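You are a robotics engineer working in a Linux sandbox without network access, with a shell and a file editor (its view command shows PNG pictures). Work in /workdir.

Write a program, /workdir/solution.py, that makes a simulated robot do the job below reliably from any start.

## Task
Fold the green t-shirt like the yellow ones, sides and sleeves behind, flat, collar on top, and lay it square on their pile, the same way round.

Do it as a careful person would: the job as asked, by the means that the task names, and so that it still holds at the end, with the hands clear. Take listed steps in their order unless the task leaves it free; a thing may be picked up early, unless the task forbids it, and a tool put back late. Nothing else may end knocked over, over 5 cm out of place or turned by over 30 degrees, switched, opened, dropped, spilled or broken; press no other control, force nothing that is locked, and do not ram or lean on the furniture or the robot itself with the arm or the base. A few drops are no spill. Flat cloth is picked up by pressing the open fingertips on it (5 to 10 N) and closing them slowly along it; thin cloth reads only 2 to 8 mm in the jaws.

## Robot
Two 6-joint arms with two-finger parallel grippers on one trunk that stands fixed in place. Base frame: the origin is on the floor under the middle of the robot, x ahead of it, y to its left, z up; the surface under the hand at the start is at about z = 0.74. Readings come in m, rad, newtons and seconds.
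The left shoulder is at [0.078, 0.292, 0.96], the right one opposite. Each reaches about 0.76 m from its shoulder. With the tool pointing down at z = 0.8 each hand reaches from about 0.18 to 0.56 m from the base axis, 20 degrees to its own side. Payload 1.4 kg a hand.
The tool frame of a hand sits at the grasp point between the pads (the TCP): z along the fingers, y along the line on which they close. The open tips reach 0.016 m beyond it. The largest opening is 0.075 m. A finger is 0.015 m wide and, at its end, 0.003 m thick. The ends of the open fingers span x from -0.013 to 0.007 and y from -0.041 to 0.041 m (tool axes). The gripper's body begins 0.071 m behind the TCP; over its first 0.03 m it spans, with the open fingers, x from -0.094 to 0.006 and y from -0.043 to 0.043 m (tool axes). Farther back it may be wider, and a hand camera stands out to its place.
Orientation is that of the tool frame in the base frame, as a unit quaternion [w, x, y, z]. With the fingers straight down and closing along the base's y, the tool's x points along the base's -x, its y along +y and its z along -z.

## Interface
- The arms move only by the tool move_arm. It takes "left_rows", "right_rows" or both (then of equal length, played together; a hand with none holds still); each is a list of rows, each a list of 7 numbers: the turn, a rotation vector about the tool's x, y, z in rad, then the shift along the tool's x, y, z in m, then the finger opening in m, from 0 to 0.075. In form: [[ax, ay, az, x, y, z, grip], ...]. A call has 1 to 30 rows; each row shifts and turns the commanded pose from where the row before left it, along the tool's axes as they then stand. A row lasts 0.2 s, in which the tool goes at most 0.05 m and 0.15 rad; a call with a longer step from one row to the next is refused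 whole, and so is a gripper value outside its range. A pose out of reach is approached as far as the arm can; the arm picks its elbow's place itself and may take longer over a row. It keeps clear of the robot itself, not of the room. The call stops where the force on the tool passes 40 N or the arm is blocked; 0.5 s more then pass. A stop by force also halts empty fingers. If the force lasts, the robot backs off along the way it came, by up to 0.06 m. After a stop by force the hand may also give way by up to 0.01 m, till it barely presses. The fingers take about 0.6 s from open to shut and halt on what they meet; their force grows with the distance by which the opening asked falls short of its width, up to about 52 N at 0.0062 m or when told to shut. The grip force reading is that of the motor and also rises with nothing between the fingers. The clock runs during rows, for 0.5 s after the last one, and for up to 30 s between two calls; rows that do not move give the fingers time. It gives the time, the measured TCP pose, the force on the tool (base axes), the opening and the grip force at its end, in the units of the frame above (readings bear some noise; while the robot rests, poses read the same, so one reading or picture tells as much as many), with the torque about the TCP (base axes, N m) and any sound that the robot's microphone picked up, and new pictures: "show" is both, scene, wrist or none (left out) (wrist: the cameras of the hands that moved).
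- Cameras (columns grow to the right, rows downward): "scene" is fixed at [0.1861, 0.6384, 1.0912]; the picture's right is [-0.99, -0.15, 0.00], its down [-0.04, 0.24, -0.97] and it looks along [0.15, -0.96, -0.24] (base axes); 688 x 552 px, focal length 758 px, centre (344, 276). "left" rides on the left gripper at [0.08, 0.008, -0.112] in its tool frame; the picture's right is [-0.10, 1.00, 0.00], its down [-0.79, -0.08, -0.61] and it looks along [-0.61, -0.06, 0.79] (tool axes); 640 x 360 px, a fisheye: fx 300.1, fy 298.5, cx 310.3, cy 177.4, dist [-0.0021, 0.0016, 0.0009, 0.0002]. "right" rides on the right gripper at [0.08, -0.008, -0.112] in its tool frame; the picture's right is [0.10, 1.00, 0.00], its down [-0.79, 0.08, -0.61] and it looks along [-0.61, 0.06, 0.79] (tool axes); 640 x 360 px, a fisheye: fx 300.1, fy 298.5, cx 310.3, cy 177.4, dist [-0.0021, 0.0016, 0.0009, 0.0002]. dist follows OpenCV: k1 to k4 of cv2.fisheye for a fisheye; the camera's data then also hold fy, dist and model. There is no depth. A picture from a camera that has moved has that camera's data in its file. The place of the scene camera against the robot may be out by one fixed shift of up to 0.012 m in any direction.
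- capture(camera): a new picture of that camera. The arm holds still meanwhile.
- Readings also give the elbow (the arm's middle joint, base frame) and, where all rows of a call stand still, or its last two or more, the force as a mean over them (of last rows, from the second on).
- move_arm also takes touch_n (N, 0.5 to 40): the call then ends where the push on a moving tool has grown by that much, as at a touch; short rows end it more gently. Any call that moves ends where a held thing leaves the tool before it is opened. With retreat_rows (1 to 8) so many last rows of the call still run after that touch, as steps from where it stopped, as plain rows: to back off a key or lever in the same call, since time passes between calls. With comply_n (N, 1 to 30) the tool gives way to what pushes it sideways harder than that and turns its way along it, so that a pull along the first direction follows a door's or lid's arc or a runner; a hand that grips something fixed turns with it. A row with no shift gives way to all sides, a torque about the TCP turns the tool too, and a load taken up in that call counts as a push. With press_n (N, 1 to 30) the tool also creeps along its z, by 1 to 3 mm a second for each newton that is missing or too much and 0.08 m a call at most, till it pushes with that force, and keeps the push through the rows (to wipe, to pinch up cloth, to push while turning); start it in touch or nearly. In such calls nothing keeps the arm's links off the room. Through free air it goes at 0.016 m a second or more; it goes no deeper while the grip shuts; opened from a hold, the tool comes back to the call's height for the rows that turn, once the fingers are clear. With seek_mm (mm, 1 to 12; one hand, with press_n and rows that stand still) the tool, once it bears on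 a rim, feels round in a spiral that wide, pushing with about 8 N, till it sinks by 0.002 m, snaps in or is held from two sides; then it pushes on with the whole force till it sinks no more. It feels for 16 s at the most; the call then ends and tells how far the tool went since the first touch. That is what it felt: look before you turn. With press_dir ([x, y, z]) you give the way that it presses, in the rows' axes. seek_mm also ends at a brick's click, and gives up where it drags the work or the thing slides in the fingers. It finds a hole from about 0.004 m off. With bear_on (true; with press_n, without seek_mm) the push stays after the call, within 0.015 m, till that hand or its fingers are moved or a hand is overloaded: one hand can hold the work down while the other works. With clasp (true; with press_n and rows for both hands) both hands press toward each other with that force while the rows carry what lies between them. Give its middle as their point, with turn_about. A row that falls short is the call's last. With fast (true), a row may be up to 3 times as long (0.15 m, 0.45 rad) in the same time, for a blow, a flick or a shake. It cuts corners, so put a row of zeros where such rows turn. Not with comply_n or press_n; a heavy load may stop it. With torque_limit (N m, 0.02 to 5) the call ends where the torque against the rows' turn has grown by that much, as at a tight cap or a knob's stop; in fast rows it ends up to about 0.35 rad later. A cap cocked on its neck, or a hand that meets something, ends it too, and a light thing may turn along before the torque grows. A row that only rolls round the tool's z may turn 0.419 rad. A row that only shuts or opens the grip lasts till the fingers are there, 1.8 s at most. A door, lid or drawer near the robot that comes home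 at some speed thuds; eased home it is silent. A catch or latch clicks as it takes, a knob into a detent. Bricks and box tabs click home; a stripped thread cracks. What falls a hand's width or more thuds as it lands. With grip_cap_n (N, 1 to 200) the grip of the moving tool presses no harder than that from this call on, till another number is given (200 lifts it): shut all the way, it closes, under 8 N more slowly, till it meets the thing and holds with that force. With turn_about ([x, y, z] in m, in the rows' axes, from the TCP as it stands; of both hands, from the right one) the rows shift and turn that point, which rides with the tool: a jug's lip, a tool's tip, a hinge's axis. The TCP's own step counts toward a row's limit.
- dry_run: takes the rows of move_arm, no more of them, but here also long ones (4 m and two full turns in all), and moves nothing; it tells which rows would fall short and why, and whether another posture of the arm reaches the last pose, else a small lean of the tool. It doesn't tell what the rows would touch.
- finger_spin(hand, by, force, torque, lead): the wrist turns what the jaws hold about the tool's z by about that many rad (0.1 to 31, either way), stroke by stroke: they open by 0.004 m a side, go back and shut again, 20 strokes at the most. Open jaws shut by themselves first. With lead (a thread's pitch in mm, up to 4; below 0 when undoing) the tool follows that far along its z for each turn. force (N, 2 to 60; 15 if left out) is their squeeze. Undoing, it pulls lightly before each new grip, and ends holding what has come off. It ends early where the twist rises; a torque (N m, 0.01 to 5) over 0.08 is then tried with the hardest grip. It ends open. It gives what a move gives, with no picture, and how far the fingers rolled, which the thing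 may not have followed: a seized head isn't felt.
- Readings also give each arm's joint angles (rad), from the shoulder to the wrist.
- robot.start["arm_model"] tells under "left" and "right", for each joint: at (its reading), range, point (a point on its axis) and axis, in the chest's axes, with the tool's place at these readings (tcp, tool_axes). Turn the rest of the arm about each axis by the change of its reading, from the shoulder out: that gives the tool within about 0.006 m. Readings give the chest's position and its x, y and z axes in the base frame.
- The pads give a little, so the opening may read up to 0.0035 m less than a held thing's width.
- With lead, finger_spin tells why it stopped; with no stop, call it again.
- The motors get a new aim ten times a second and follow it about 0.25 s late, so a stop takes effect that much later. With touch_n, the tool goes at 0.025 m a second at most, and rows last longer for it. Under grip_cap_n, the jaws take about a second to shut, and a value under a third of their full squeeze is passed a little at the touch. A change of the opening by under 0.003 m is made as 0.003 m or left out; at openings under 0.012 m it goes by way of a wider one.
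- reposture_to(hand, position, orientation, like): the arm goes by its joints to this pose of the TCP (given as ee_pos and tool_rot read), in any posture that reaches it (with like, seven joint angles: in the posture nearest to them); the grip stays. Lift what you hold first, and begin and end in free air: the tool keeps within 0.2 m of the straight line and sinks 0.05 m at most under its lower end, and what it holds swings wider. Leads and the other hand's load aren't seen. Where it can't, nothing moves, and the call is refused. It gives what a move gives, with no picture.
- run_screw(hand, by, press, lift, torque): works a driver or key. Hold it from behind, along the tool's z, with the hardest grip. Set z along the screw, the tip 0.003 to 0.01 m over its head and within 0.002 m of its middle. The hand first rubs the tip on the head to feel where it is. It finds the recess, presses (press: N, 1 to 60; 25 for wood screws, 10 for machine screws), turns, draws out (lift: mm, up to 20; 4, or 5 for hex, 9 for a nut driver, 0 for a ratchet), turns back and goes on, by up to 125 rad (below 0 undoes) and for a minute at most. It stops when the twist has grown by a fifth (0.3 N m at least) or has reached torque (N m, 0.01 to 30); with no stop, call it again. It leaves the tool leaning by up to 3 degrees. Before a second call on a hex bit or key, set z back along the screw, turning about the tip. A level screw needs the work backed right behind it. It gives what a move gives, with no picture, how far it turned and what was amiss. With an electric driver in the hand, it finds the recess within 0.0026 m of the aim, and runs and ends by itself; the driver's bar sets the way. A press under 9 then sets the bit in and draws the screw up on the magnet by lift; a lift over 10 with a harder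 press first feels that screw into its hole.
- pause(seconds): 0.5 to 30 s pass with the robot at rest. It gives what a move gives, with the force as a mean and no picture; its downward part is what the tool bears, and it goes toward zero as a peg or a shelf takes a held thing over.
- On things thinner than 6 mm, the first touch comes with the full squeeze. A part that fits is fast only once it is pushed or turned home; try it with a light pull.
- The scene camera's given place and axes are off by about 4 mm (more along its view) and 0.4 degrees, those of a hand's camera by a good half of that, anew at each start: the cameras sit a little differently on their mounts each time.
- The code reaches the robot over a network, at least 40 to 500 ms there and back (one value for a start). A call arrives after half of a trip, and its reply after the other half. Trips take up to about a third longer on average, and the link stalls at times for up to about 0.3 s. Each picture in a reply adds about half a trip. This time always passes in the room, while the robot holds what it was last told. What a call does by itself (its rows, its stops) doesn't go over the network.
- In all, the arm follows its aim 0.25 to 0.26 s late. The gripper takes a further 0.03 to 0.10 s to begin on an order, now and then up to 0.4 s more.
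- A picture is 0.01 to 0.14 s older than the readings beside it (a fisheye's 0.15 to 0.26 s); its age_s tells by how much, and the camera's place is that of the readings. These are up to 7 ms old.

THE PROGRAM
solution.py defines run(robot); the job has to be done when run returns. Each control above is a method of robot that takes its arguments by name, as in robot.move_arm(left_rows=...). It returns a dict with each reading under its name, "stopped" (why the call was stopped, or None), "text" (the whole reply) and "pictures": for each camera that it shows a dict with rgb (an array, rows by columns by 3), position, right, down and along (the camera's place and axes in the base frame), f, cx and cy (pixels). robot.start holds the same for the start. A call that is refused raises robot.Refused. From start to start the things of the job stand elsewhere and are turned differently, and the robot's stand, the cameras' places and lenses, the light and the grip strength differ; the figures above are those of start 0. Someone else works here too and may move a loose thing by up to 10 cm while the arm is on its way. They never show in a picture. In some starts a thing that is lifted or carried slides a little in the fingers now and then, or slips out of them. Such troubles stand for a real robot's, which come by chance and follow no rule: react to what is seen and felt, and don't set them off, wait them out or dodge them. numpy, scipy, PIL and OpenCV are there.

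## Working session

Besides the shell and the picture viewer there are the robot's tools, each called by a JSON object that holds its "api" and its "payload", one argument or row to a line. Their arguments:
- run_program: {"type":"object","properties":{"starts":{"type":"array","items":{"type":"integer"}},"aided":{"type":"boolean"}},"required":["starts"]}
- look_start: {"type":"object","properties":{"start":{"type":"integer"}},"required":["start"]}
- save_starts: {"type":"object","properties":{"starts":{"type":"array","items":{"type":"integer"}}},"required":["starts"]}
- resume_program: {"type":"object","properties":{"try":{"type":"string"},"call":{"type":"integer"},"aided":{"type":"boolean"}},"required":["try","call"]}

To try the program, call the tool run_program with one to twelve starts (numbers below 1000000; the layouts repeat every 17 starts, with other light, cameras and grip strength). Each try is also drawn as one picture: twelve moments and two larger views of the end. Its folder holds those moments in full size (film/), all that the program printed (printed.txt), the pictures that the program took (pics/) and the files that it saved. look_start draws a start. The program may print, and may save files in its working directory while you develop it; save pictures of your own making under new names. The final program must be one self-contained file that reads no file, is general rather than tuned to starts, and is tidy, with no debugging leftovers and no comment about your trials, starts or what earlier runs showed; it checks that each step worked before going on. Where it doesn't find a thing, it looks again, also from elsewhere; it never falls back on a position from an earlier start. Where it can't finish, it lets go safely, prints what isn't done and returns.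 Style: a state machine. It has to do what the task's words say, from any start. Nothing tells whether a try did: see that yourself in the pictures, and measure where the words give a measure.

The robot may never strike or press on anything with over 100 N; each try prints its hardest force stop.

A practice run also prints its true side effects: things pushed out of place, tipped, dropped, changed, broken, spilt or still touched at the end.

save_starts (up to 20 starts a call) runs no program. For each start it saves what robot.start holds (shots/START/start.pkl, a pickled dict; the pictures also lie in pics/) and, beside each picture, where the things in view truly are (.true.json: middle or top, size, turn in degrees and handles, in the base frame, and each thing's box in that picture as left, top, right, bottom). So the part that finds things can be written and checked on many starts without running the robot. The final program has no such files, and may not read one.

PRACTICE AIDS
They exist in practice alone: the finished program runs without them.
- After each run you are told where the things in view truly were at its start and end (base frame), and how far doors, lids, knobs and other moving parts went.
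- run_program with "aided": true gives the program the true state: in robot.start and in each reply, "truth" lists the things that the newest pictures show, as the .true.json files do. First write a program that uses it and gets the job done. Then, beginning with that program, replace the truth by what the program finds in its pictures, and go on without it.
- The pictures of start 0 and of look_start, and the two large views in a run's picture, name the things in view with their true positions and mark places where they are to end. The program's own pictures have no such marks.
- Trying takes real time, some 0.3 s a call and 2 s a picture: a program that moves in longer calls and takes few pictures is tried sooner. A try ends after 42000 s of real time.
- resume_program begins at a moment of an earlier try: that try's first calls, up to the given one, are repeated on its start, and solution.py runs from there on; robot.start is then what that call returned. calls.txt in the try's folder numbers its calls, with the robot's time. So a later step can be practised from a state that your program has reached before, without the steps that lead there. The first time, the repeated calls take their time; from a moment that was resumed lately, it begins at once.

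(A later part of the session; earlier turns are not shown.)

```bash
cd /workdir && cat src/a_motion.py
```

```text
"""Fold the green t-shirt and lay it on the pile of yellow ones."""
import cv2
import numpy as np
from scipy.optimize import least_squares
from scipy.spatial.transform import Rotation

HANDS = ("left", "right")
SIDE = {"left": 1, "right": -1}
OTHER = {"left": "right", "right": "left"}
TABLE = 0.740
UP = np.array([0.0, 0.0, 1.0])


class Failed(Exception):
    """A step did not work."""


# ------------------------------------------------------------------ poses
# A pose is (x, y, z, heading, tilt, lean): the place of the fingertips and three angles in degrees.
# At zero angles the fingers point down and close along y. The heading turns them about the vertical,
# the tilt points them along the line on which they close, and the lean points them across that line.

DOWN = np.diag([-1.0, 1.0, -1.0])
TIP = np.array([-0.003, 0.0, 0.016])


def turn(vector):
    return Rotation.from_rotvec(vector).as_matrix()


def turn_vector(matrix):
    return Rotation.from_matrix(matrix).as_rotvec()


def to_frames(poses):
    """TCP places and tool axes of poses."""
    poses = np.atleast_2d(poses)
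    axes = Rotation.from_euler("ZXY", poses[:, 3:6] * [1, 1, -1], degrees=True).as_matrix() @ DOWN
    return poses[:, :3] - axes @ TIP, axes


def to_pose(place, axes):
    angles = Rotation.from_matrix(axes @ DOWN).as_euler("ZXY", degrees=True) * [1, 1, -1]
    return np.r_[place + axes @ TIP, angles]


def blend(knots, count):
    """count evenly spread samples of the polyline through knots."""
    knots = np.asarray(knots, float)
    at = np.linspace(0, len(knots) - 1, count)
    return np.maximum(0, 1 - abs(at[:, None] - np.arange(len(knots)))) @ knots


def wrapped(degrees):
    return (degrees + 180) % 360 - 180


def bearing(vector):
    return np.degrees(np.arctan2(vector[1], vector[0]))


def raised(pose, by):
    return np.asarray(pose, float) + [0, 0, by, 0, 0, 0]


# ------------------------------------------------------------------ arms

# Balls that cover the hand (x, y, z, radius in the tool frame): fingers, body, wrist, camera.
HAND_BALLS = np.array([
    [-.005, 0, 0, .016], [-.015, 0, -.035, .028], [-.070, 0, -.050, .028],
    [-.014, -.022, -.071, .024], [-.014, .022, -.071, .024], [-.074, -.022, -.071, .024], [-.074, .022, -.071, .024],
    [-.044, 0, -.095, .036], [-.044, 0, -.135, .032], [-.044, 0, -.175, .036],
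    [.020, 0, -.112, .008], [.050, 0, -.112, .008], [.083, 0, -.110, .020]])
RADII = np.r_[HAND_BALLS[:, 3], 0.036, 0.044, [0.038] * 6, 0.047, [0.04] * 4, 0.07]
# The hand's outermost corners, without and with its fingertips.
HAND_CORNERS = np.array([[x, side * y, z] for side in (-1, 1) for x, y, z in [
    (.006, .043, -.071), (-.094, .043, -.071), (-.094, .025, -.04), (.09, .005, -.1), (.095, .005, -.12)]])
ALL_CORNERS = np.vstack([HAND_CORNERS, [[x, y, .016] for x in (-.013, .007) for y in (-.016, .016)]])
BEAM = np.array([0.184, 0.876])     # front and top of the room kept round the beam that carries the arms


class Arm:
    """Kinematics of one arm, the error of its readings, and what it was last told."""

    USED = [0, 1, 3, 4, 5, 6]

    def __init__(self, model, chest):
        self.zero = np.array(model["at"])[self.USED]
        self.limits = np.array(model["range"])[self.USED]
        self.points = np.array(model["point"])[self.USED] + chest
        axes = np.array(model["axis"])[self.USED]
        self.axes = axes / np.linalg.norm(axes, axis=1, keepdims=True)
        self.tcp = np.array(model["tcp"]) + chest
        self.tool = Rotation.from_matrix(np.array(model["tool_axes"]).T).as_matrix()
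        (place,), (tool,), (joints,) = self.forward(np.array([[0, 0, 0, 0, np.pi / 2, 0]]))
        self.side = -np.sign(self.axes[0, 2])
        self.foot = joints[0, :2]
        self.shoulder = np.array([joints[1, 0] - joints[0, 0], joints[1, 2]])
        forearm = joints[3] - joints[2]
        self.lengths = np.linalg.norm(joints[2] - joints[1]), np.linalg.norm(forearm), joints[4, 2] - joints[3, 2]
        self.kink = np.arctan2(forearm[0], forearm[2])
        self.wrist_to_tcp = tool.T @ (place - joints[3] - self.lengths[2] * UP)
        self.home_sway = 0
        self.home_sway = self.sway(np.array([[*self.foot + [0.3, 0], TABLE]]), DOWN[None])[1]
        self.error = np.zeros(3)      # by how much the three wrist joints are truly off their readings
        self.place = self.frame = self.grip = None

    def forward(self, q):
        """TCP places, tool axes and joint places at the joint angles q (one set in each row)."""
        frame, shift, joints = np.tile(np.eye(3), (len(q), 1, 1)), np.zeros((len(q), 3)), []
        for i in range(6):
            joints.append(frame @ self.points[i] + shift)
            frame = frame @ turn(np.outer(q[:, i] - self.zero[i], self.axes[i]))
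            shift = joints[-1] - frame @ self.points[i]
        return frame @ self.tcp + shift, frame @ self.tool, np.stack(joints, 1)

    def inverse(self, place, frame):
        """Joint angles, their margins to the limits (negative: out of reach), and the balls' middles."""
        upper, fore, last = self.lengths
        wrist = place - frame @ self.wrist_to_tcp
        flat = wrist[:, :2] - self.foot
        radius = np.linalg.norm(flat, axis=1)
        out = np.c_[flat / radius[:, None], 0 * radius]
        across = np.cross(UP, out)

        def ray(pitch):
            return np.sin(pitch)[:, None] * out + np.cos(pitch)[:, None] * UP

        fingers = frame[:, :, 2]
        pitch = np.arctan2((fingers * out).sum(1), fingers[:, 2]) % (2 * np.pi)
        span = np.c_[radius - last * np.sin(pitch), wrist[:, 2] - last * np.cos(pitch)] - self.shoulder
        stretch = ((span ** 2).sum(1) - upper ** 2 - fore ** 2) / (2 * upper * fore)
        bend = np.arccos(np.clip(stretch, -1, 1))
        lift = np.arctan2(*span.T) - np.arctan2(fore * np.sin(bend), upper + fore * np.cos(bend))
        motor = ray(pitch - np.pi / 2)
        roll = np.einsum("ni,nij->nj", motor, frame)
        q = np.c_[-self.side * np.arctan2(flat[:, 1], flat[:, 0]), lift, bend - self.kink,
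                  pitch - lift - bend + self.kink,
                  np.pi / 2 + self.side * np.arcsin(np.clip((fingers * across).sum(1), -1, 1)),
                  np.arctan2(-self.side * roll[:, 1], -roll[:, 0])]
        margins = np.c_[np.minimum(q - self.limits[:, 0], self.limits[:, 1] - q), 1.0 - stretch]
        shoulder = np.r_[self.foot, self.shoulder[1]] + self.shoulder[0] * out
        elbow = shoulder + upper * ray(lift)
        balls = np.concatenate([
            place[:, None] + HAND_BALLS[:, :3] @ frame.transpose(0, 2, 1),
            (wrist + 0.066 * motor)[:, None], (wrist - 0.05 * ray(pitch))[:, None],
            np.linspace(elbow + 0.06 * ray(lift + q[:, 2] - np.pi / 2), wrist - last * ray(pitch), 7, axis=1),
            np.linspace(shoulder, elbow, 5, axis=1)], axis=1)
        return q, margins, balls

    def sway(self, places, frames):
        """The turn and the shift of the TCP for a radian at each of the three wrist joints."""
        q = self.inverse(places, frames)[0]
        azimuth, pitch = -self.side * q[:, 0], q[:, 1:4].sum(1)
        c, s = np.cos(azimuth), np.sin(azimuth)
        axes = np.stack([np.c_[-s, c, 0 * c], np.c_[-np.cos(pitch) * c, -np.cos(pitch) * s, np.sin(pitch)],
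                         frames[:, :, 2]], 1)
        shifts = np.cross(axes, (frames @ self.wrist_to_tcp)[:, None])
        shifts[:, 0] -= self.lengths[2] * axes[:, 1]
        return axes, shifts - self.home_sway

    def as_read(self, poses):
        """What the readings show when the hand truly is at these poses."""
        places, frames = to_frames(poses)
        axes, shifts = self.sway(places, frames)
        return places - self.error @ shifts, turn(-self.error @ axes) @ frames

    def as_true(self, place, frame, error=None):
        """Where the hand truly is when the readings show this place and frame."""
        error = self.error if error is None else error
        (axes,), (shifts,) = self.sway(place[None], frame[None])
        return place + error @ shifts, turn(error @ axes) @ frame


class Body:
    """Plans and plays the motions of both arms."""

    def __init__(self, robot):
        self.robot = robot
        self.reply = robot.start
        chest = np.array(robot.start["chest position"])
        self.arms = {hand: Arm(robot.start["arm_model"][hand], chest) for hand in HANDS}
        self.pile = None
        for hand, arm in self.arms.items():
            arm.place, arm.frame = self.reading(hand)
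            arm.grip = 0.075

    def reading(self, hand):
        w, x, y, z = self.reply[hand + "_tool_rot"]
        return np.array(self.reply[hand + "_ee_pos"], float), Rotation.from_quat([x, y, z, w]).as_matrix()

    def pose(self, hand):
        return to_pose(*self.arms[hand].as_true(*self.reading(hand)))

    def holds(self, hand):
        return self.reply[hand + "_gripper_width"] > 0.0007

    # Planning

    def shortfalls(self, frames):
        """By how much (m) motions lack reach, or room from the robot itself, the table and the pile."""
        balls, lacks = {}, []
        for hand, arm in self.arms.items():
            _, margins, balls[hand] = arm.inverse(*frames.get(hand, (arm.place[None], arm.frame[None])))
            if hand not in frames:
                continue
            places, axes = frames[hand]
            corners = places[:, None] + ALL_CORNERS @ axes.transpose(0, 2, 1)
            bulk, beyond = corners[:, :len(HAND_CORNERS)], corners[..., ::2] - BEAM
            lacks += [0.15 * (0.13 - margins), 0.002 - beyond.max(-1), TABLE + 0.022 - bulk[..., 2]]
            if self.pile is not None:
                lacks.append(0.016 - self.pile.distance(bulk))
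        apart = np.linalg.norm(balls["left"][:, :, None] - balls["right"][:, None], axis=-1)
        lacks.append((0.034 + RADII[:, None] + RADII - apart).max(2))
        return np.maximum(0, np.concatenate([lack.ravel() for lack in lacks]))

    def plan(self, wishes, leeway):
        """Bend the angles of the wished paths as little as makes them possible.

        leeway gives, for knots along a path, the degrees of heading, tilt and lean that are cheap to give.
        Returns the paths and their cost, which is infinite where they are still not possible."""
        hands = list(wishes)
        count = len(wishes[hands[0]])
        leeway = np.array(leeway, float)

        def paths(x):
            knots = x.reshape(len(hands), -1, 3) * leeway
            return {hand: wishes[hand] + np.c_[np.zeros((count, 3)), blend(knot, count)]
                    for hand, knot in zip(hands, knots)}

        def lacks(x):
            return self.shortfalls({hand: self.arms[hand].as_read(path) for hand, path in paths(x).items()})

        def residuals(x):
            changes = np.diff(x.reshape(len(hands), -1, 3) * leeway, axis=1) / 20
            return np.r_[x, changes.ravel(), lacks(x) / 0.002]

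        fit = least_squares(residuals, np.zeros(len(hands) * leeway.size), max_nfev=25, ftol=1e-2)
        return paths(fit.x), 2 * fit.cost if lacks(fit.x).max() < 0.008 else np.inf

    def best_plan(self, choices, leeway):
        """The cheapest plan among several wishes; a cheap one is taken at once."""
        best, least = None, 45
        for wishes in choices:
            paths, cost = self.plan(wishes, leeway)
            if cost < least:
                best, least = paths, cost
            if least < 5:
                break
        if best is None:
            raise Failed("the arms cannot make the move")
        return best

    # Moving

    def call(self, rows, **options):
        """Play rows. Returns whether they all ran."""
        self.reply = self.robot.move_arm(**{hand + "_rows": rows[hand] for hand in rows}, **options)
        whole = not self.reply["stopped"] and not any("out of reach" in key for key in self.reply)
        for hand in rows:
            arm, (place, frame) = self.arms[hand], self.reading(hand)
            if not whole:
                arm.place, arm.frame = place, frame
            elif "press_n" in options:
                push = frame @ options["press_dir"]
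                arm.place = arm.place + push * ((place - arm.place) @ push + 0.004)
        return whole

    def play(self, frames, grip=None, step=0.03, **options):
        """Move through frames, given as the readings would show them, in rows no longer than step."""
        most_turn = 0.28 if options.get("fast") else 0.13
        ways, effort = {}, 0
        for hand, (places, axes) in frames.items():
            arm = self.arms[hand]
            places, axes = np.vstack([arm.place, places]), np.concatenate([arm.frame[None], axes])
            turns = turn_vector(axes[:-1].transpose(0, 2, 1) @ axes[1:])
            ways[hand] = places, axes, turns
            effort = np.maximum(effort, np.maximum(np.linalg.norm(np.diff(places, axis=0), axis=1) / step,
                                                   np.linalg.norm(turns, axis=1) / most_turn))
        total = np.r_[0, np.cumsum(effort + 1e-6)]
        at = np.interp(np.linspace(0, total[-1], int(total[-1]) + 2)[1:], total, np.arange(len(total)))
        for part in np.array_split(at, (len(at) + 29) // 30):
            rows = {hand: [] for hand in ways}
            for hand, (places, axes, turns) in ways.items():
                arm = self.arms[hand]
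                arm.grip = arm.grip if grip is None else grip
                for t in part:
                    i = min(int(t), len(turns) - 1)
                    place, frame = places[i] + (t - i) * (places[i + 1] - places[i]), axes[i] @ turn((t - i) * turns[i])
                    rows[hand].append(np.r_[turn_vector(arm.frame.T @ frame), (place - arm.place) @ arm.frame,
                                            arm.grip].tolist())
                    arm.place, arm.frame = place, frame
            if not self.call(rows, **options):
                return False
        return True

    def follow(self, paths, **options):
        return self.play({hand: self.arms[hand].as_read(path) for hand, path in paths.items()}, **options)

    def travel(self, goals, grip=None):
        """Go through free air to the goal poses, on ways that keep clear of everything."""
        hands, count = list(goals), 19
        ends, floors = [], []
        for hand in hands:
            arm = self.arms[hand]
            ends.append([arm.inverse(arm.place[None], arm.frame[None])[0][0], arm.inverse(*arm.as_read(goals[hand]))[0][0]])
            first, last = arm.place + arm.frame @ TIP, goals[hand][:3]
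            ramp = np.linspace(0, 0.8, count) * np.linalg.norm((last - first)[:2])
            floors.append(np.minimum(np.minimum(first[2] + ramp, last[2] + ramp[::-1]) - 0.008, TABLE + 0.085))
        straight = np.array([blend(pair, 4) for pair in ends])

        def frames(x):
            knots = straight + np.pad(x.reshape(len(hands), 2, 6), [(0, 0), (1, 1), (0, 0)])
            return {hand: self.arms[hand].forward(blend(knot, count))[:2] for hand, knot in zip(hands, knots)}

        def lacks(x):
            way = frames(x)
            low = [floor - (places + axes @ TIP)[:, 2] for floor, (places, axes) in zip(floors, way.values())]
            return np.r_[self.shortfalls(way), np.maximum(0, np.ravel(low))]

        x = np.zeros(12 * len(hands))
        if lacks(x).max() > 0.004:
            x = least_squares(lambda x: np.r_[x / 0.2, lacks(x) / 0.002], x, max_nfev=20, ftol=1e-2, x_scale=0.2).x
        if lacks(x).max() > 0.025 or not self.play(frames(x), grip, step=0.06, fast=True):
            return False
        for hand in hands:
            arm, (place, frame) = self.arms[hand], self.reading(hand)
            arm.place = (arm.place + place) / 2
            arm.frame = arm.frame @ turn(turn_vector(arm.frame.T @ frame) / 2)
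        return True

    def still(self, hands, grips, **options):
        """Rows that only work the fingers."""
        for hand in hands:
            self.arms[hand].grip = grips[-1]
        return self.call({hand: [[0.0] * 6 + [float(grip)] for grip in grips] for hand in hands}, **options)
```

```bash
cd /workdir && cat src/b_camera.py
```

```text
# ------------------------------------------------------------------ pictures

# Half the outline of the spread shirt: (along the shirt from its hem, across from its middle).
HALF_SHIRT = np.array([[0, .1505], [.2305, .150], [.217, .188], [.298, .2365], [.306, .2305], [.3485, .1523],
                       [.3854, .064], [.396, .05], [.3845, .027]])
SHIRT = np.vstack([HALF_SHIRT * [1, -1], [[.382, 0]], HALF_SHIRT[::-1]])
CLOTH = TABLE + 0.002
# The same for a folded shirt of the pile, from its middle.
HALF_FOLDED = np.array([[-.097, .02], [-.093, .055], [-.082, .08], [.06, .086], [.074, .075], [.08, .06], [.091, .047]])
FOLDED = np.vstack([HALF_FOLDED * [1, -1], [[.085, 0]], HALF_FOLDED[::-1]])


class Spot:
    """A place and heading (degrees) on the table, with axes u ahead and v to the left."""

    def __init__(self, x, y, heading):
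        self.origin, self.heading = np.array([x, y], float), float(heading)
        self.axes = turn([0, 0, np.radians(heading)])[:2, :2]

    def world(self, points):
        return self.origin + np.asarray(points) @ self.axes.T

    def local(self, points):
        return (np.asarray(points)[..., :2] - self.origin) @ self.axes

    def moved(self, u, v, heading=0):
        return Spot(*self.world([u, v]), self.heading + heading)

    def pose(self, u, v, height, heading=0, tilt=0, lean=0):
        return np.r_[self.world([u, v]), TABLE + height, self.heading + heading, tilt, lean]


class Pile(Spot):
    """The pile of folded shirts, with u toward the collar."""

    length, width, height = 0.199, 0.18, 0.041

    def distance(self, points):
        beyond = np.concatenate([abs(self.local(points)) - [self.length / 2, self.width / 2],
                                 points[..., 2:] - TABLE - self.height], -1)
        return np.linalg.norm(np.maximum(beyond, 0), axis=-1) + np.minimum(beyond.max(-1), 0)


PILE_TOP = TABLE + Pile.height
PILE_RIM = PILE_TOP - 0.01


def outside(points, polygon):
    """Signed distances of points from an anticlockwise polygon."""
    sides = np.roll(polygon, -1, 0) - polygon
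    offsets = points[:, None] - polygon
    offsets = offsets - np.clip((offsets * sides).sum(-1) / (sides ** 2).sum(-1), 0, 1)[..., None] * sides
    nearest = (offsets ** 2).sum(-1).argmin(1)
    offsets, sides = offsets[np.arange(len(points)), nearest], sides[nearest]
    return np.linalg.norm(offsets, axis=1) * np.sign(offsets[:, 0] * sides[:, 1] - offsets[:, 1] * sides[:, 0])


def cleaned(mask):
    return cv2.morphologyEx(mask.astype(np.uint8), cv2.MORPH_OPEN, np.ones((3, 3), np.uint8))


def grown(mask, pixels, border=0):
    return cv2.dilate(mask.astype(np.uint8), np.ones((2 * pixels + 1,) * 2, np.uint8), borderValue=border) > 0


def touching(mask, other):
    """The patches of mask that reach into other."""
    _, labels = cv2.connectedComponents(mask.astype(np.uint8))
    return mask & np.isin(labels, labels[mask & other])


def blobs(score, low, high):
    """The patches where score is over low and on average over high."""
    _, labels = cv2.connectedComponents(cleaned(score > low))
    sizes = np.bincount(labels.ravel())
    return ((sizes > 150) & (np.bincount(labels.ravel(), score.ravel()) > high * sizes))[labels] & (labels > 0)


def rim(mask, hue, clear):
    """The clear pixels on the rim of mask, each moved to where the hue has half faded."""
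    contours, _ = cv2.findContours(mask.astype(np.uint8), cv2.RETR_EXTERNAL, cv2.CHAIN_APPROX_NONE)
    pixels = np.vstack([np.zeros((0, 2), int)] + [contour[::3, 0] for contour in contours])
    pixels = pixels[clear[pixels[:, 1], pixels[:, 0]]]
    if not len(pixels):
        return pixels.astype(float)
    slope = np.stack(np.gradient(cv2.GaussianBlur(mask.astype(np.float32), (0, 0), 2))[::-1], -1)
    outward = -slope[pixels[:, 1], pixels[:, 0]]
    outward /= np.linalg.norm(outward, axis=1, keepdims=True) + 1e-9
    steps = np.arange(-4, 4.01, 0.25)
    line = (pixels[:, None] + outward[:, None] * steps[:, None]).astype(np.float32)
    profile = cv2.remap(hue, line[..., 0], line[..., 1], cv2.INTER_LINEAR)
    inside = (profile > (profile[:, :1] + profile[:, -1:]) / 2).sum(1)
    return pixels + outward * (steps[0] + 0.25 * inside - 0.125)[:, None]


class View:
    """A picture of a hand's camera."""

    FINGER = np.array([[.007, 0, .016], [.007, .003, .016], [-.06, 0, -.06], [.006, .031, -.058], [.006, .02, -.1]])

    def __init__(self, body, hand, picture):
        self.hand, self.arm, self.picture = hand, body.arms[hand], picture
        self.place, self.frame = body.reading(hand)
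        axes = Rotation.from_matrix(np.array([picture["right"], picture["down"], picture["along"]]).T).as_matrix()
        self.mount = (picture["position"] - self.place) @ self.frame, self.frame.T @ axes
        self.focus = np.array([picture["f"], picture.get("fy", picture["f"])])
        self.centre = np.array([picture["cx"], picture["cy"]])
        self.clear = ~grown(self.hidden(body.reply[hand + "_gripper_width"]), 5, border=1)
        red, green, blue = cv2.split(cv2.GaussianBlur(picture["rgb"].astype(np.float32), (0, 0), 0.9))
        self.masks = {"green": blobs(np.minimum(green - red, green - blue) / (green + 8), 0.11, 0.15),
                      "yellow": blobs((np.minimum(red, green) - blue) / (green + 8), 0.3, 0.41)}
        covered = grown(self.masks["green"], 5)
        rims = {"green": rim(self.masks["green"], 2 * green - red - blue, self.clear),
                "yellow": rim(self.masks["yellow"], green - blue, self.clear & ~covered),
                "under green": rim(touching(self.masks["yellow"], covered), green - blue, self.clear & ~covered)}
        self.rims = {name: self.rays(pixels) for name, pixels in rims.items()}
        self.bright = red > 0.45 * np.percentile(red, 95)

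    def hidden(self, opening):
        """The pixels that show the hand itself or lie outside the lens."""
        rows, columns = self.picture["rgb"].shape[:2]
        mask = cv2.circle(np.ones((rows, columns), np.uint8), self.centre.astype(int).tolist(), int(1.04 * self.focus[0]), 0, -1)
        mask[int(0.73 * rows):] = 1
        place, frame = self.arm.as_true(self.place, self.frame)
        for side in (1, -1):
            corners = self.pixels(place + ((self.FINGER + [0, opening / 2, 0]) * [1, side, 1]) @ frame.T)
            cv2.fillConvexPoly(mask, cv2.convexHull(corners.astype(np.int32)), 1)
        return mask

    def bend(self, angle):
        return np.polyval([*self.picture["dist"][::-1], 1], angle ** 2)

    def rays(self, pixels):
        flat = (pixels - self.centre) / self.focus
        radius = np.linalg.norm(flat, axis=1) + 1e-9
        angle = radius / self.bend(radius / self.bend(radius))
        return np.c_[flat * (np.sin(angle) / radius)[:, None], np.cos(angle)]

    def camera(self, error=None):
        place, frame = self.arm.as_true(self.place, self.frame, error)
        return place + frame @ self.mount[0], frame @ self.mount[1]

    def ground(self, rays, z, error=None):
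        """Where rays meet the level z."""
        place, axes = self.camera(error)
        rays = rays @ axes.T
        return place + rays * ((z - place[2]) / np.minimum(rays[:, 2], -0.02))[:, None]

    def pixels(self, points):
        place, axes = self.camera()
        seen = (points - place) @ axes
        radius = np.linalg.norm(seen[..., :2], axis=-1) + 1e-9
        angle = np.arctan2(radius, seen[..., 2])
        return self.centre + self.focus * seen[..., :2] * (angle * self.bend(angle) / radius)[..., None]

    def sample(self, mask, flat, z):
        """The mask at the places flat on the level z."""
        pixels = self.pixels(np.concatenate([flat, flat[..., :1] * 0 + z], -1)).astype(np.float32)
        return cv2.remap(mask.astype(np.uint8), pixels[..., 0], pixels[..., 1], cv2.INTER_NEAREST) > 0

    def rim_near(self, colour, z, spot, outline):
        """Every other ray to the rim of this colour near an outline that lies at spot on the level z."""
        rays = self.rims[colour][::2]
        return rays[abs(outside(spot.local(self.ground(rays, z)), outline)) < 0.06]

    def misfit(self, rays, z, spot, outline, error=None):
        """By about how many pixels rays miss an outline that lies at spot on the level z."""
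        points, (place, _) = self.ground(rays, z, error), self.camera(error)
        reach = np.linalg.norm(points - place, axis=1)
        return outside(spot.local(points), outline) * self.focus[0] * np.sqrt((place[2] - z) / reach ** 3)


def search(views, colour, z, outline, headings=range(-180, 180, 6)):
    """The rough place of an outline of this colour on the table, and the share of it that is seen filled."""
    cell = 0.008
    flat = np.dstack(np.mgrid[-0.1:1.0:cell, -0.9:0.7:cell])
    votes, counts = 0, 0
    for view in views:
        mask = view.masks[colour]
        weight = np.linalg.norm(np.dstack([flat, flat[..., 0] * 0 + z]) - view.camera()[0], axis=-1) ** -3
        yes, no = view.sample(mask, flat, z), view.sample(view.bright & ~mask, flat, z)
        votes, counts = votes + weight * yes - weight * no, counts + weight * (yes | no)
    evidence, found = (votes / (counts + 1)).astype(np.float32), []
    middle = (outline.min(0) + outline.max(0)) / 2
    half = int(np.linalg.norm(outline - middle, axis=1).max() / cell) + 1
    for heading in headings:
        corners = Spot(0, 0, heading).world(outline - middle)[:, ::-1] / cell + half
        stencil = cv2.fillPoly(np.zeros((2 * half + 1,) * 2, np.float32), [np.round(corners).astype(np.int32)], 1)
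        scores = cv2.filter2D(evidence, -1, stencil / stencil.sum())
        best = np.unravel_index(scores.argmax(), scores.shape)
        found.append((Spot(*flat[best], heading).moved(*-middle), scores[best]))
    return max(found, key=lambda item: item[1])


def settle(misfits, stiffness, scales=(12, 4, 1.5)):
    """Least squares, ever less tolerant of outliers; springs of this stiffness hold the unknowns at zero."""
    def residuals(x, scale):
        misses = misfits(x) / scale
        return np.r_[scale * np.sign(misses) * np.sqrt(np.log1p(misses ** 2)), stiffness * x]

    x = np.zeros(len(stiffness))
    for scale in scales:
        x = least_squares(residuals, x, args=[scale], max_nfev=12, ftol=1e-3).x
    return x


def find_shirt(views):
    """The spread shirt's place. Its outline also tells the errors of the wrists, which are set here."""
    rough, score = search(views, "green", CLOTH, SHIRT)
    rims = [(view, view.rim_near("green", CLOTH, rough, SHIRT)) for view in views]
    if score < 0.5 or {view.hand for view, rays in rims if len(rays) > 10} != set(HANDS):
        return None

    def unpack(x):
        return rough.moved(*x[:3] * [0.02, 0.02, 4]), dict(zip(HANDS, 0.05 * x[3:].reshape(2, 3)))

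    def misfits(x):
        spot, errors = unpack(x)
        return np.concatenate([view.misfit(rays, CLOTH, spot, SHIRT, errors[view.hand]) for view, rays in rims])

    x = settle(misfits, [0] * 3 + [4] * 6)
    if np.median(abs(misfits(x))) > 3.5:
        return None
    spot, errors = unpack(x)
    for view in views:
        view.arm.error = errors[view.hand]
    return spot


def find_pile(views):
    """The pile's place. Its outline and its print, which lies toward the fold, tell where the collar is."""
    rough, score = search(views, "yellow", PILE_RIM, FOLDED)
    rims = [(view, view.rim_near("yellow", PILE_RIM, rough, FOLDED)) for view in views]
    if score < 0.4 or sum(len(rays) for _, rays in rims) < 20:
        return None
    fits = []
    for quarter in range(4):
        def place(x):
            return rough.moved(*x[:3] * [0.01, 0.01, 4] + [0, 0, 90 * quarter])

        def misfits(x):
            outline = FOLDED * (1 + 0.03 * x[3:])
            return np.concatenate([view.misfit(rays, PILE_RIM, place(x), outline) for view, rays in rims])

        x = settle(misfits, [0, 0, 0, 1, 1], (12, 4))
        patch = place(x).world(np.dstack(np.mgrid[-.085:-.02:.004, -.035:.035:.004]))
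        printed = np.mean([view.sample(view.bright & ~view.masks["yellow"], patch, PILE_TOP) for view in views])
        fits.append((np.minimum(abs(misfits(x)), 6).mean() - 10 * printed, place(x)))
    spot = min(fits, key=lambda fit: fit[0])[1]
    return Pile(*spot.origin, wrapped(spot.heading))


def follow_pile(views, pile):
    """The covered pile, moved as little as takes in all the yellow that shows beside the green."""
    points = np.vstack([view.ground(view.rims["under green"], PILE_RIM) for view in views])
    points = points[pile.distance(points) < 0.15]

    def place(x):
        return pile.moved(*x * [0.01, 0.01, 2])

    spot = place(settle(lambda x: np.maximum(outside(place(x).local(points), FOLDED) - 0.006, 0) / 0.002, [2] * 3))
    return Pile(*spot.origin, spot.heading)


def find_pack(views, expected, z):
    """The rectangle round the folded shirt: its middle, headed about as expected, and its size."""
    cell = 0.002
    flat = expected.world(np.dstack(np.mgrid[-0.3:0.3:cell, -0.3:0.3:cell]))
    green = np.array([view.sample(view.masks["green"], flat, z) for view in views])
    other = np.array([view.sample(view.clear & ~view.masks["green"], flat, z) for view in views])
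    contours = cv2.findContours(cleaned(green.any(0) & ~other.any(0)), cv2.RETR_EXTERNAL, cv2.CHAIN_APPROX_SIMPLE)[0]
    contours = [contour for contour in contours if cv2.contourArea(contour) * cell ** 2 > 0.01]
    if not contours:
        return None, None
    columns, rows = cv2.convexHull(max(contours, key=cv2.contourArea))[:, 0].T
    hull = flat[rows, columns]
    sides = (hull - np.roll(hull, 1, 0)) @ expected.axes @ [1, 1j]
    spot = expected.moved(0, 0, np.angle((sides ** 4 / abs(sides) ** 2.7).sum(), deg=True) / 4)
    local = spot.local(hull)
    return spot.moved(*(local.min(0) + local.max(0)) / 2), np.ptp(local, axis=0) + cell


def rim_points(views, z):
    return np.vstack([view.ground(view.rims["green"], z) for view in views])[:, :2]


def onto_rim(points, spot, window=0.012, reach=0.025, share=50):
    """spot moved along its u onto the rim that runs across it within reach; None if none is seen."""
    local = spot.local(points)
    near = (abs(local) < [reach, window]).all(1)
    return spot.moved(np.percentile(local[near, 0], share), 0) if near.sum() >= 3 else None


def onto_fold(points, spot):
    """The same for the shirt's fold, whose rim is notched by the print."""
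    return onto_rim(points, spot, 0.045, share=85)


def onto_corner(points, spot, window=0.035, reach=0.03):
    """spot moved onto the corner of the rim that points along its u; None if none is seen."""
    local = spot.local(points)
    local = local[(abs(local) < [reach, window]).all(1)]
    if len(local) < 6:
        return None
    tip = np.sort(local[:, 0])[-2]
    return spot.moved(tip, np.median(local[local[:, 0] > tip - 0.01, 1]))


def fit_part(points, spot, outline, about, radius):
    """spot moved so that the part of the outline round the point about lies on the rim."""
    for scale in (radius / 8, 0.006, 0.003):
        pivot = spot.moved(*about)
        near = points[np.linalg.norm(points - pivot.origin, axis=1) < radius + 2 * scale]
        if len(near) < 12:
            return spot

        def place(x):
            return pivot.moved(*x * [0.01, 0.01, 5]).moved(*-np.array(about))

        spot = place(settle(lambda x: outside(place(x).local(near), outline) / scale, [0.005 / scale] * 3, [1]))
    return spot
```

```bash
cd /workdir && cat src/c_hands.py
```

```text
# ------------------------------------------------------------------ handling cloth

OPEN = 0.075
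# Degrees of heading, tilt and lean that are cheap to give: none, with both fingertips on the table, in the air.
FIXED, LEVEL, LOOSE = [0.1, 0.1, 0.1], [12, 1.2, 15], [22, 17, 25]


def mirrored(pose, hand):
    """A pose given for the left hand, for either hand."""
    return np.array(pose, float) * [1, SIDE[hand], 1, SIDE[hand], SIDE[hand], 1]


PARKED = {hand: mirrored([0.46, 0.33, 0.93, 0, 0, 10], hand) for hand in HANDS}


def arc(first, last, height, count=11):
    """A path that rises steeply from one pose and sinks steeply to another."""
    time = np.linspace(0, 1, count)
    share = 0.5 * time + 0.25 * (1 - np.cos(np.pi * time))
    path = first + np.outer(share, last - first)
    path[:, 2] += height * (1 - abs(2 * share - 1) ** 1.4) ** (1 / 1.4)
    return path


def tow_path(first, last, pile, foot, count=24):
    """Places, headings and heights that take a towed corner from one spot on the table to another on the pile.

    The cloth follows like a trailer, whose drawbar is the shorter the higher the corner is held."""
    reach, sharpest, height = 0.61, 50, 0.105

    def drive(x):
        step, spots = x[0] / count, [[*first.origin, np.radians(first.heading), 0.025]]
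        for i, steering in enumerate(np.radians(blend(x[1:], count))):
            east, north, heading, lift = spots[-1]
            turning = np.sin(steering) * step / (0.165 - 0.4 * lift)
            course = heading + turning / 2 + steering
            place = np.array([east + step * np.cos(course), north + step * np.sin(course), TABLE])
            lift = min(np.interp(pile.distance(place), [0.03, 0.15], [height, 0.025]),
                       pile.height + 0.028 + 0.8 * step * (count - 1 - i))
            spots.append([*place[:2], heading + turning, lift])
        spots = np.array(spots)
        return spots[:, :2], np.degrees(spots[:, 2]), spots[:, 3]

    def residuals(x):
        places, headings, _ = drive(x)
        too_far = np.maximum(np.linalg.norm(places - foot, axis=1) - reach, 0)
        past_corner = np.maximum(((pile.local(places) - [0.11, 0.1]) * [1, -1]).min(1), 0)
        return np.r_[(places[-1] - last.origin) / 0.0005, headings[-1] - last.heading, too_far / 0.01,
                     past_corner / 0.015, x[0] / 0.2, x[1:] / 40, np.maximum(abs(x[1:]) - sharpest, 0) / 5,
                     np.diff(x[1:]) / 25]

    steering = np.clip((last.heading - first.heading) / 4, -45, 45)
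    guess = np.r_[np.linalg.norm(last.origin - first.origin) * (1 + abs(steering) / 120), [steering] * 5]
    return drive(least_squares(residuals, guess, x_scale=[0.1] + [20] * 5, max_nfev=40).x)


class Hands(Body):
    """Looks, presses, pinches, carries and lets go."""

    def go(self, goals, grip=None):
        for _ in range(2):
            if self.travel(goals, grip):
                return
        idle = {hand: PARKED[hand] for hand in HANDS}
        if not (self.travel(idle, grip) and self.travel(goals, grip)):
            raise Failed("an arm found no free way")

    def views(self, hands):
        self.call({hand: [[0.0] * 6 + [self.arms[hand].grip]] for hand in hands}, show="wrist")
        return [View(self, hand, self.reply["pictures"][hand]) for hand in hands]

    def look(self, poses, opening):
        paths, _ = self.plan({hand: np.array([pose], float) for hand, pose in poses.items()}, [[15, 10, 8]])
        self.go({hand: path[0] for hand, path in paths.items()}, opening)
        return self.views(poses)

    def here(self, hand, heading=0):
        """The hand's place as measured and its angles as told, with the heading nearest to the given one."""
        arm = self.arms[hand]
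        pose = np.r_[self.pose(hand)[:3], to_pose(*arm.as_true(arm.place, arm.frame))[3:]]
        pose[3] = heading + wrapped(pose[3] - heading)
        return pose

    def rise(self, hands, by=0.04):
        wishes = {hand: np.array([self.here(hand), raised(self.here(hand), by)]) for hand in hands}
        self.follow({hand: path[1:] for hand, path in self.plan(wishes, [FIXED, [8, 8, 8]])[0].items()})

    def hover(self, paths, level, opening):
        """Go a little above the places on this level where the paths begin."""
        wishes = {hand: np.array([np.r_[path[0, :2], level + 0.04, path[0, 3:]]]) for hand, path in paths.items()}
        self.go({hand: path[0] for hand, path in self.plan(wishes, [[3, 3, 3]])[0].items()}, opening)

    def downward(self, hands, force):
        """The options that make these hands press straight down."""
        push = -sum(self.arms[hand].frame[2] for hand in hands)
        return {"press_n": force, "press_dir": (push / np.linalg.norm(push)).tolist()}

    def press(self, poses, level, force):
        """Set the open fingertips down on cloth that is expected at this level."""
        paths = {}
        for hand, pose in poses.items():
            low = np.r_[pose[:2], level + 0.003 + 0.01 * abs(np.sin(np.radians(pose[5]))), pose[3:]]
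            paths[hand] = np.array([raised(low, 0.022), low])
        if not self.follow(paths, step=0.014):
            raise Failed("a hand did not get down to the cloth")
        for rows in (5, 3, 3):
            self.call({hand: [[0.0] * 6 + [self.arms[hand].grip]] * rows for hand in paths}, **self.downward(paths, force))
            paths = [hand for hand in paths if self.reply[hand + "_wrist_force"][2] < 0.4 * force]
            if not paths:
                break

    def slide(self, paths, force, opening):
        """Press on the spread cloth and push it along the paths."""
        self.hover(paths, CLOTH + 0.005, opening)
        for view in self.views(paths):
            if not view.sample(view.masks["green"], paths[view.hand][None, :1, :2], CLOTH).all():
                raise Failed("the cloth is not where it was")
        self.press({hand: path[0] for hand, path in paths.items()}, CLOTH, force)
        for hand, path in paths.items():
            path[:, 2] = self.pose(hand)[2] - 0.003
        self.follow({hand: path[1:] for hand, path in paths.items()}, step=0.014, **self.downward(paths, force))
        self.rise(paths)

    def pinch(self, paths, edges, opening, level=CLOTH, onto=onto_rim):
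        """Pinch the cloth's rim where the paths begin, and return the paths from where it is held.

        edges are the spots on the rim there, with u outward. A hand that misses takes a deeper bite."""
        paths = {hand: path.copy() for hand, path in paths.items()}
        edges, empty = dict(edges), list(paths)
        self.hover(paths, level, opening)
        for deeper in (0, 0.004, 0.009):
            for view in self.views(empty):
                hand = view.hand
                seen = onto(rim_points([view], level), edges[hand])
                if seen is None:
                    raise Failed("the cloth's edge is not where it was")
                paths[hand][:, :2] += seen.origin - edges[hand].origin
                edges[hand] = seen
            outward = {hand: np.r_[edges[hand].axes[:, 0], 0, 0, 0, 0] for hand in empty}
            self.press({hand: paths[hand][0] - deeper * outward[hand] for hand in empty}, level, 7)
            self.still(empty, [0.0])
            for hand in filter(self.holds, empty):
                paths[hand] += np.outer(np.linspace(-deeper, 2.5 * deeper, len(paths[hand])), outward[hand])
            empty = [hand for hand in empty if not self.holds(hand)]
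            if not empty:
                return paths
            opening = min(opening + 0.008, OPEN)
            self.rise(empty)
            self.still(empty, [opening])
        raise Failed("the fingers got no hold of the cloth")

    def carry(self, paths, step=0.025):
        """Follow the paths with cloth in the hands. Returns whether it arrived in all of them."""
        return self.follow({hand: path[1:] for hand, path in paths.items()}, step=step) and all(map(self.holds, paths))

    def catch_up(self, hand, goal):
        """Make up for the way by which the soft arm has fallen short of its goal."""
        short = goal[:3] - self.pose(hand)[:3]
        if np.linalg.norm(short) > 0.004:
            self.follow({hand: np.array([goal + np.r_[short, 0, 0, 0]])})

    def release(self, wipes, opening=0.02):
        """Open the fingers a little and draw them off by the wipes, which lays the pinched rim down flat."""
        self.still(wipes, [opening])
        wishes = {}
        for hand, wipe in wipes.items():
            clear = self.here(hand) + np.r_[wipe, 0, 0, 0]
            wishes[hand] = np.array([self.here(hand), clear, raised(clear, 0.03)])
        paths, _ = self.plan(wishes, [FIXED, [15, 15, 15], LOOSE])
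        if not self.follow({hand: path[1:] for hand, path in paths.items()}, step=0.025):
            for hand in wipes:
                self.rise([hand])

    def let_go(self):
        """Open both hands gently and lift those that are down at the cloth."""
        for hand in HANDS:
            if self.arms[hand].grip < 0.02:
                self.still([hand], [0.025])
            if self.pose(hand)[2] < TABLE + 0.08:
                self.rise([hand], 0.06)
```

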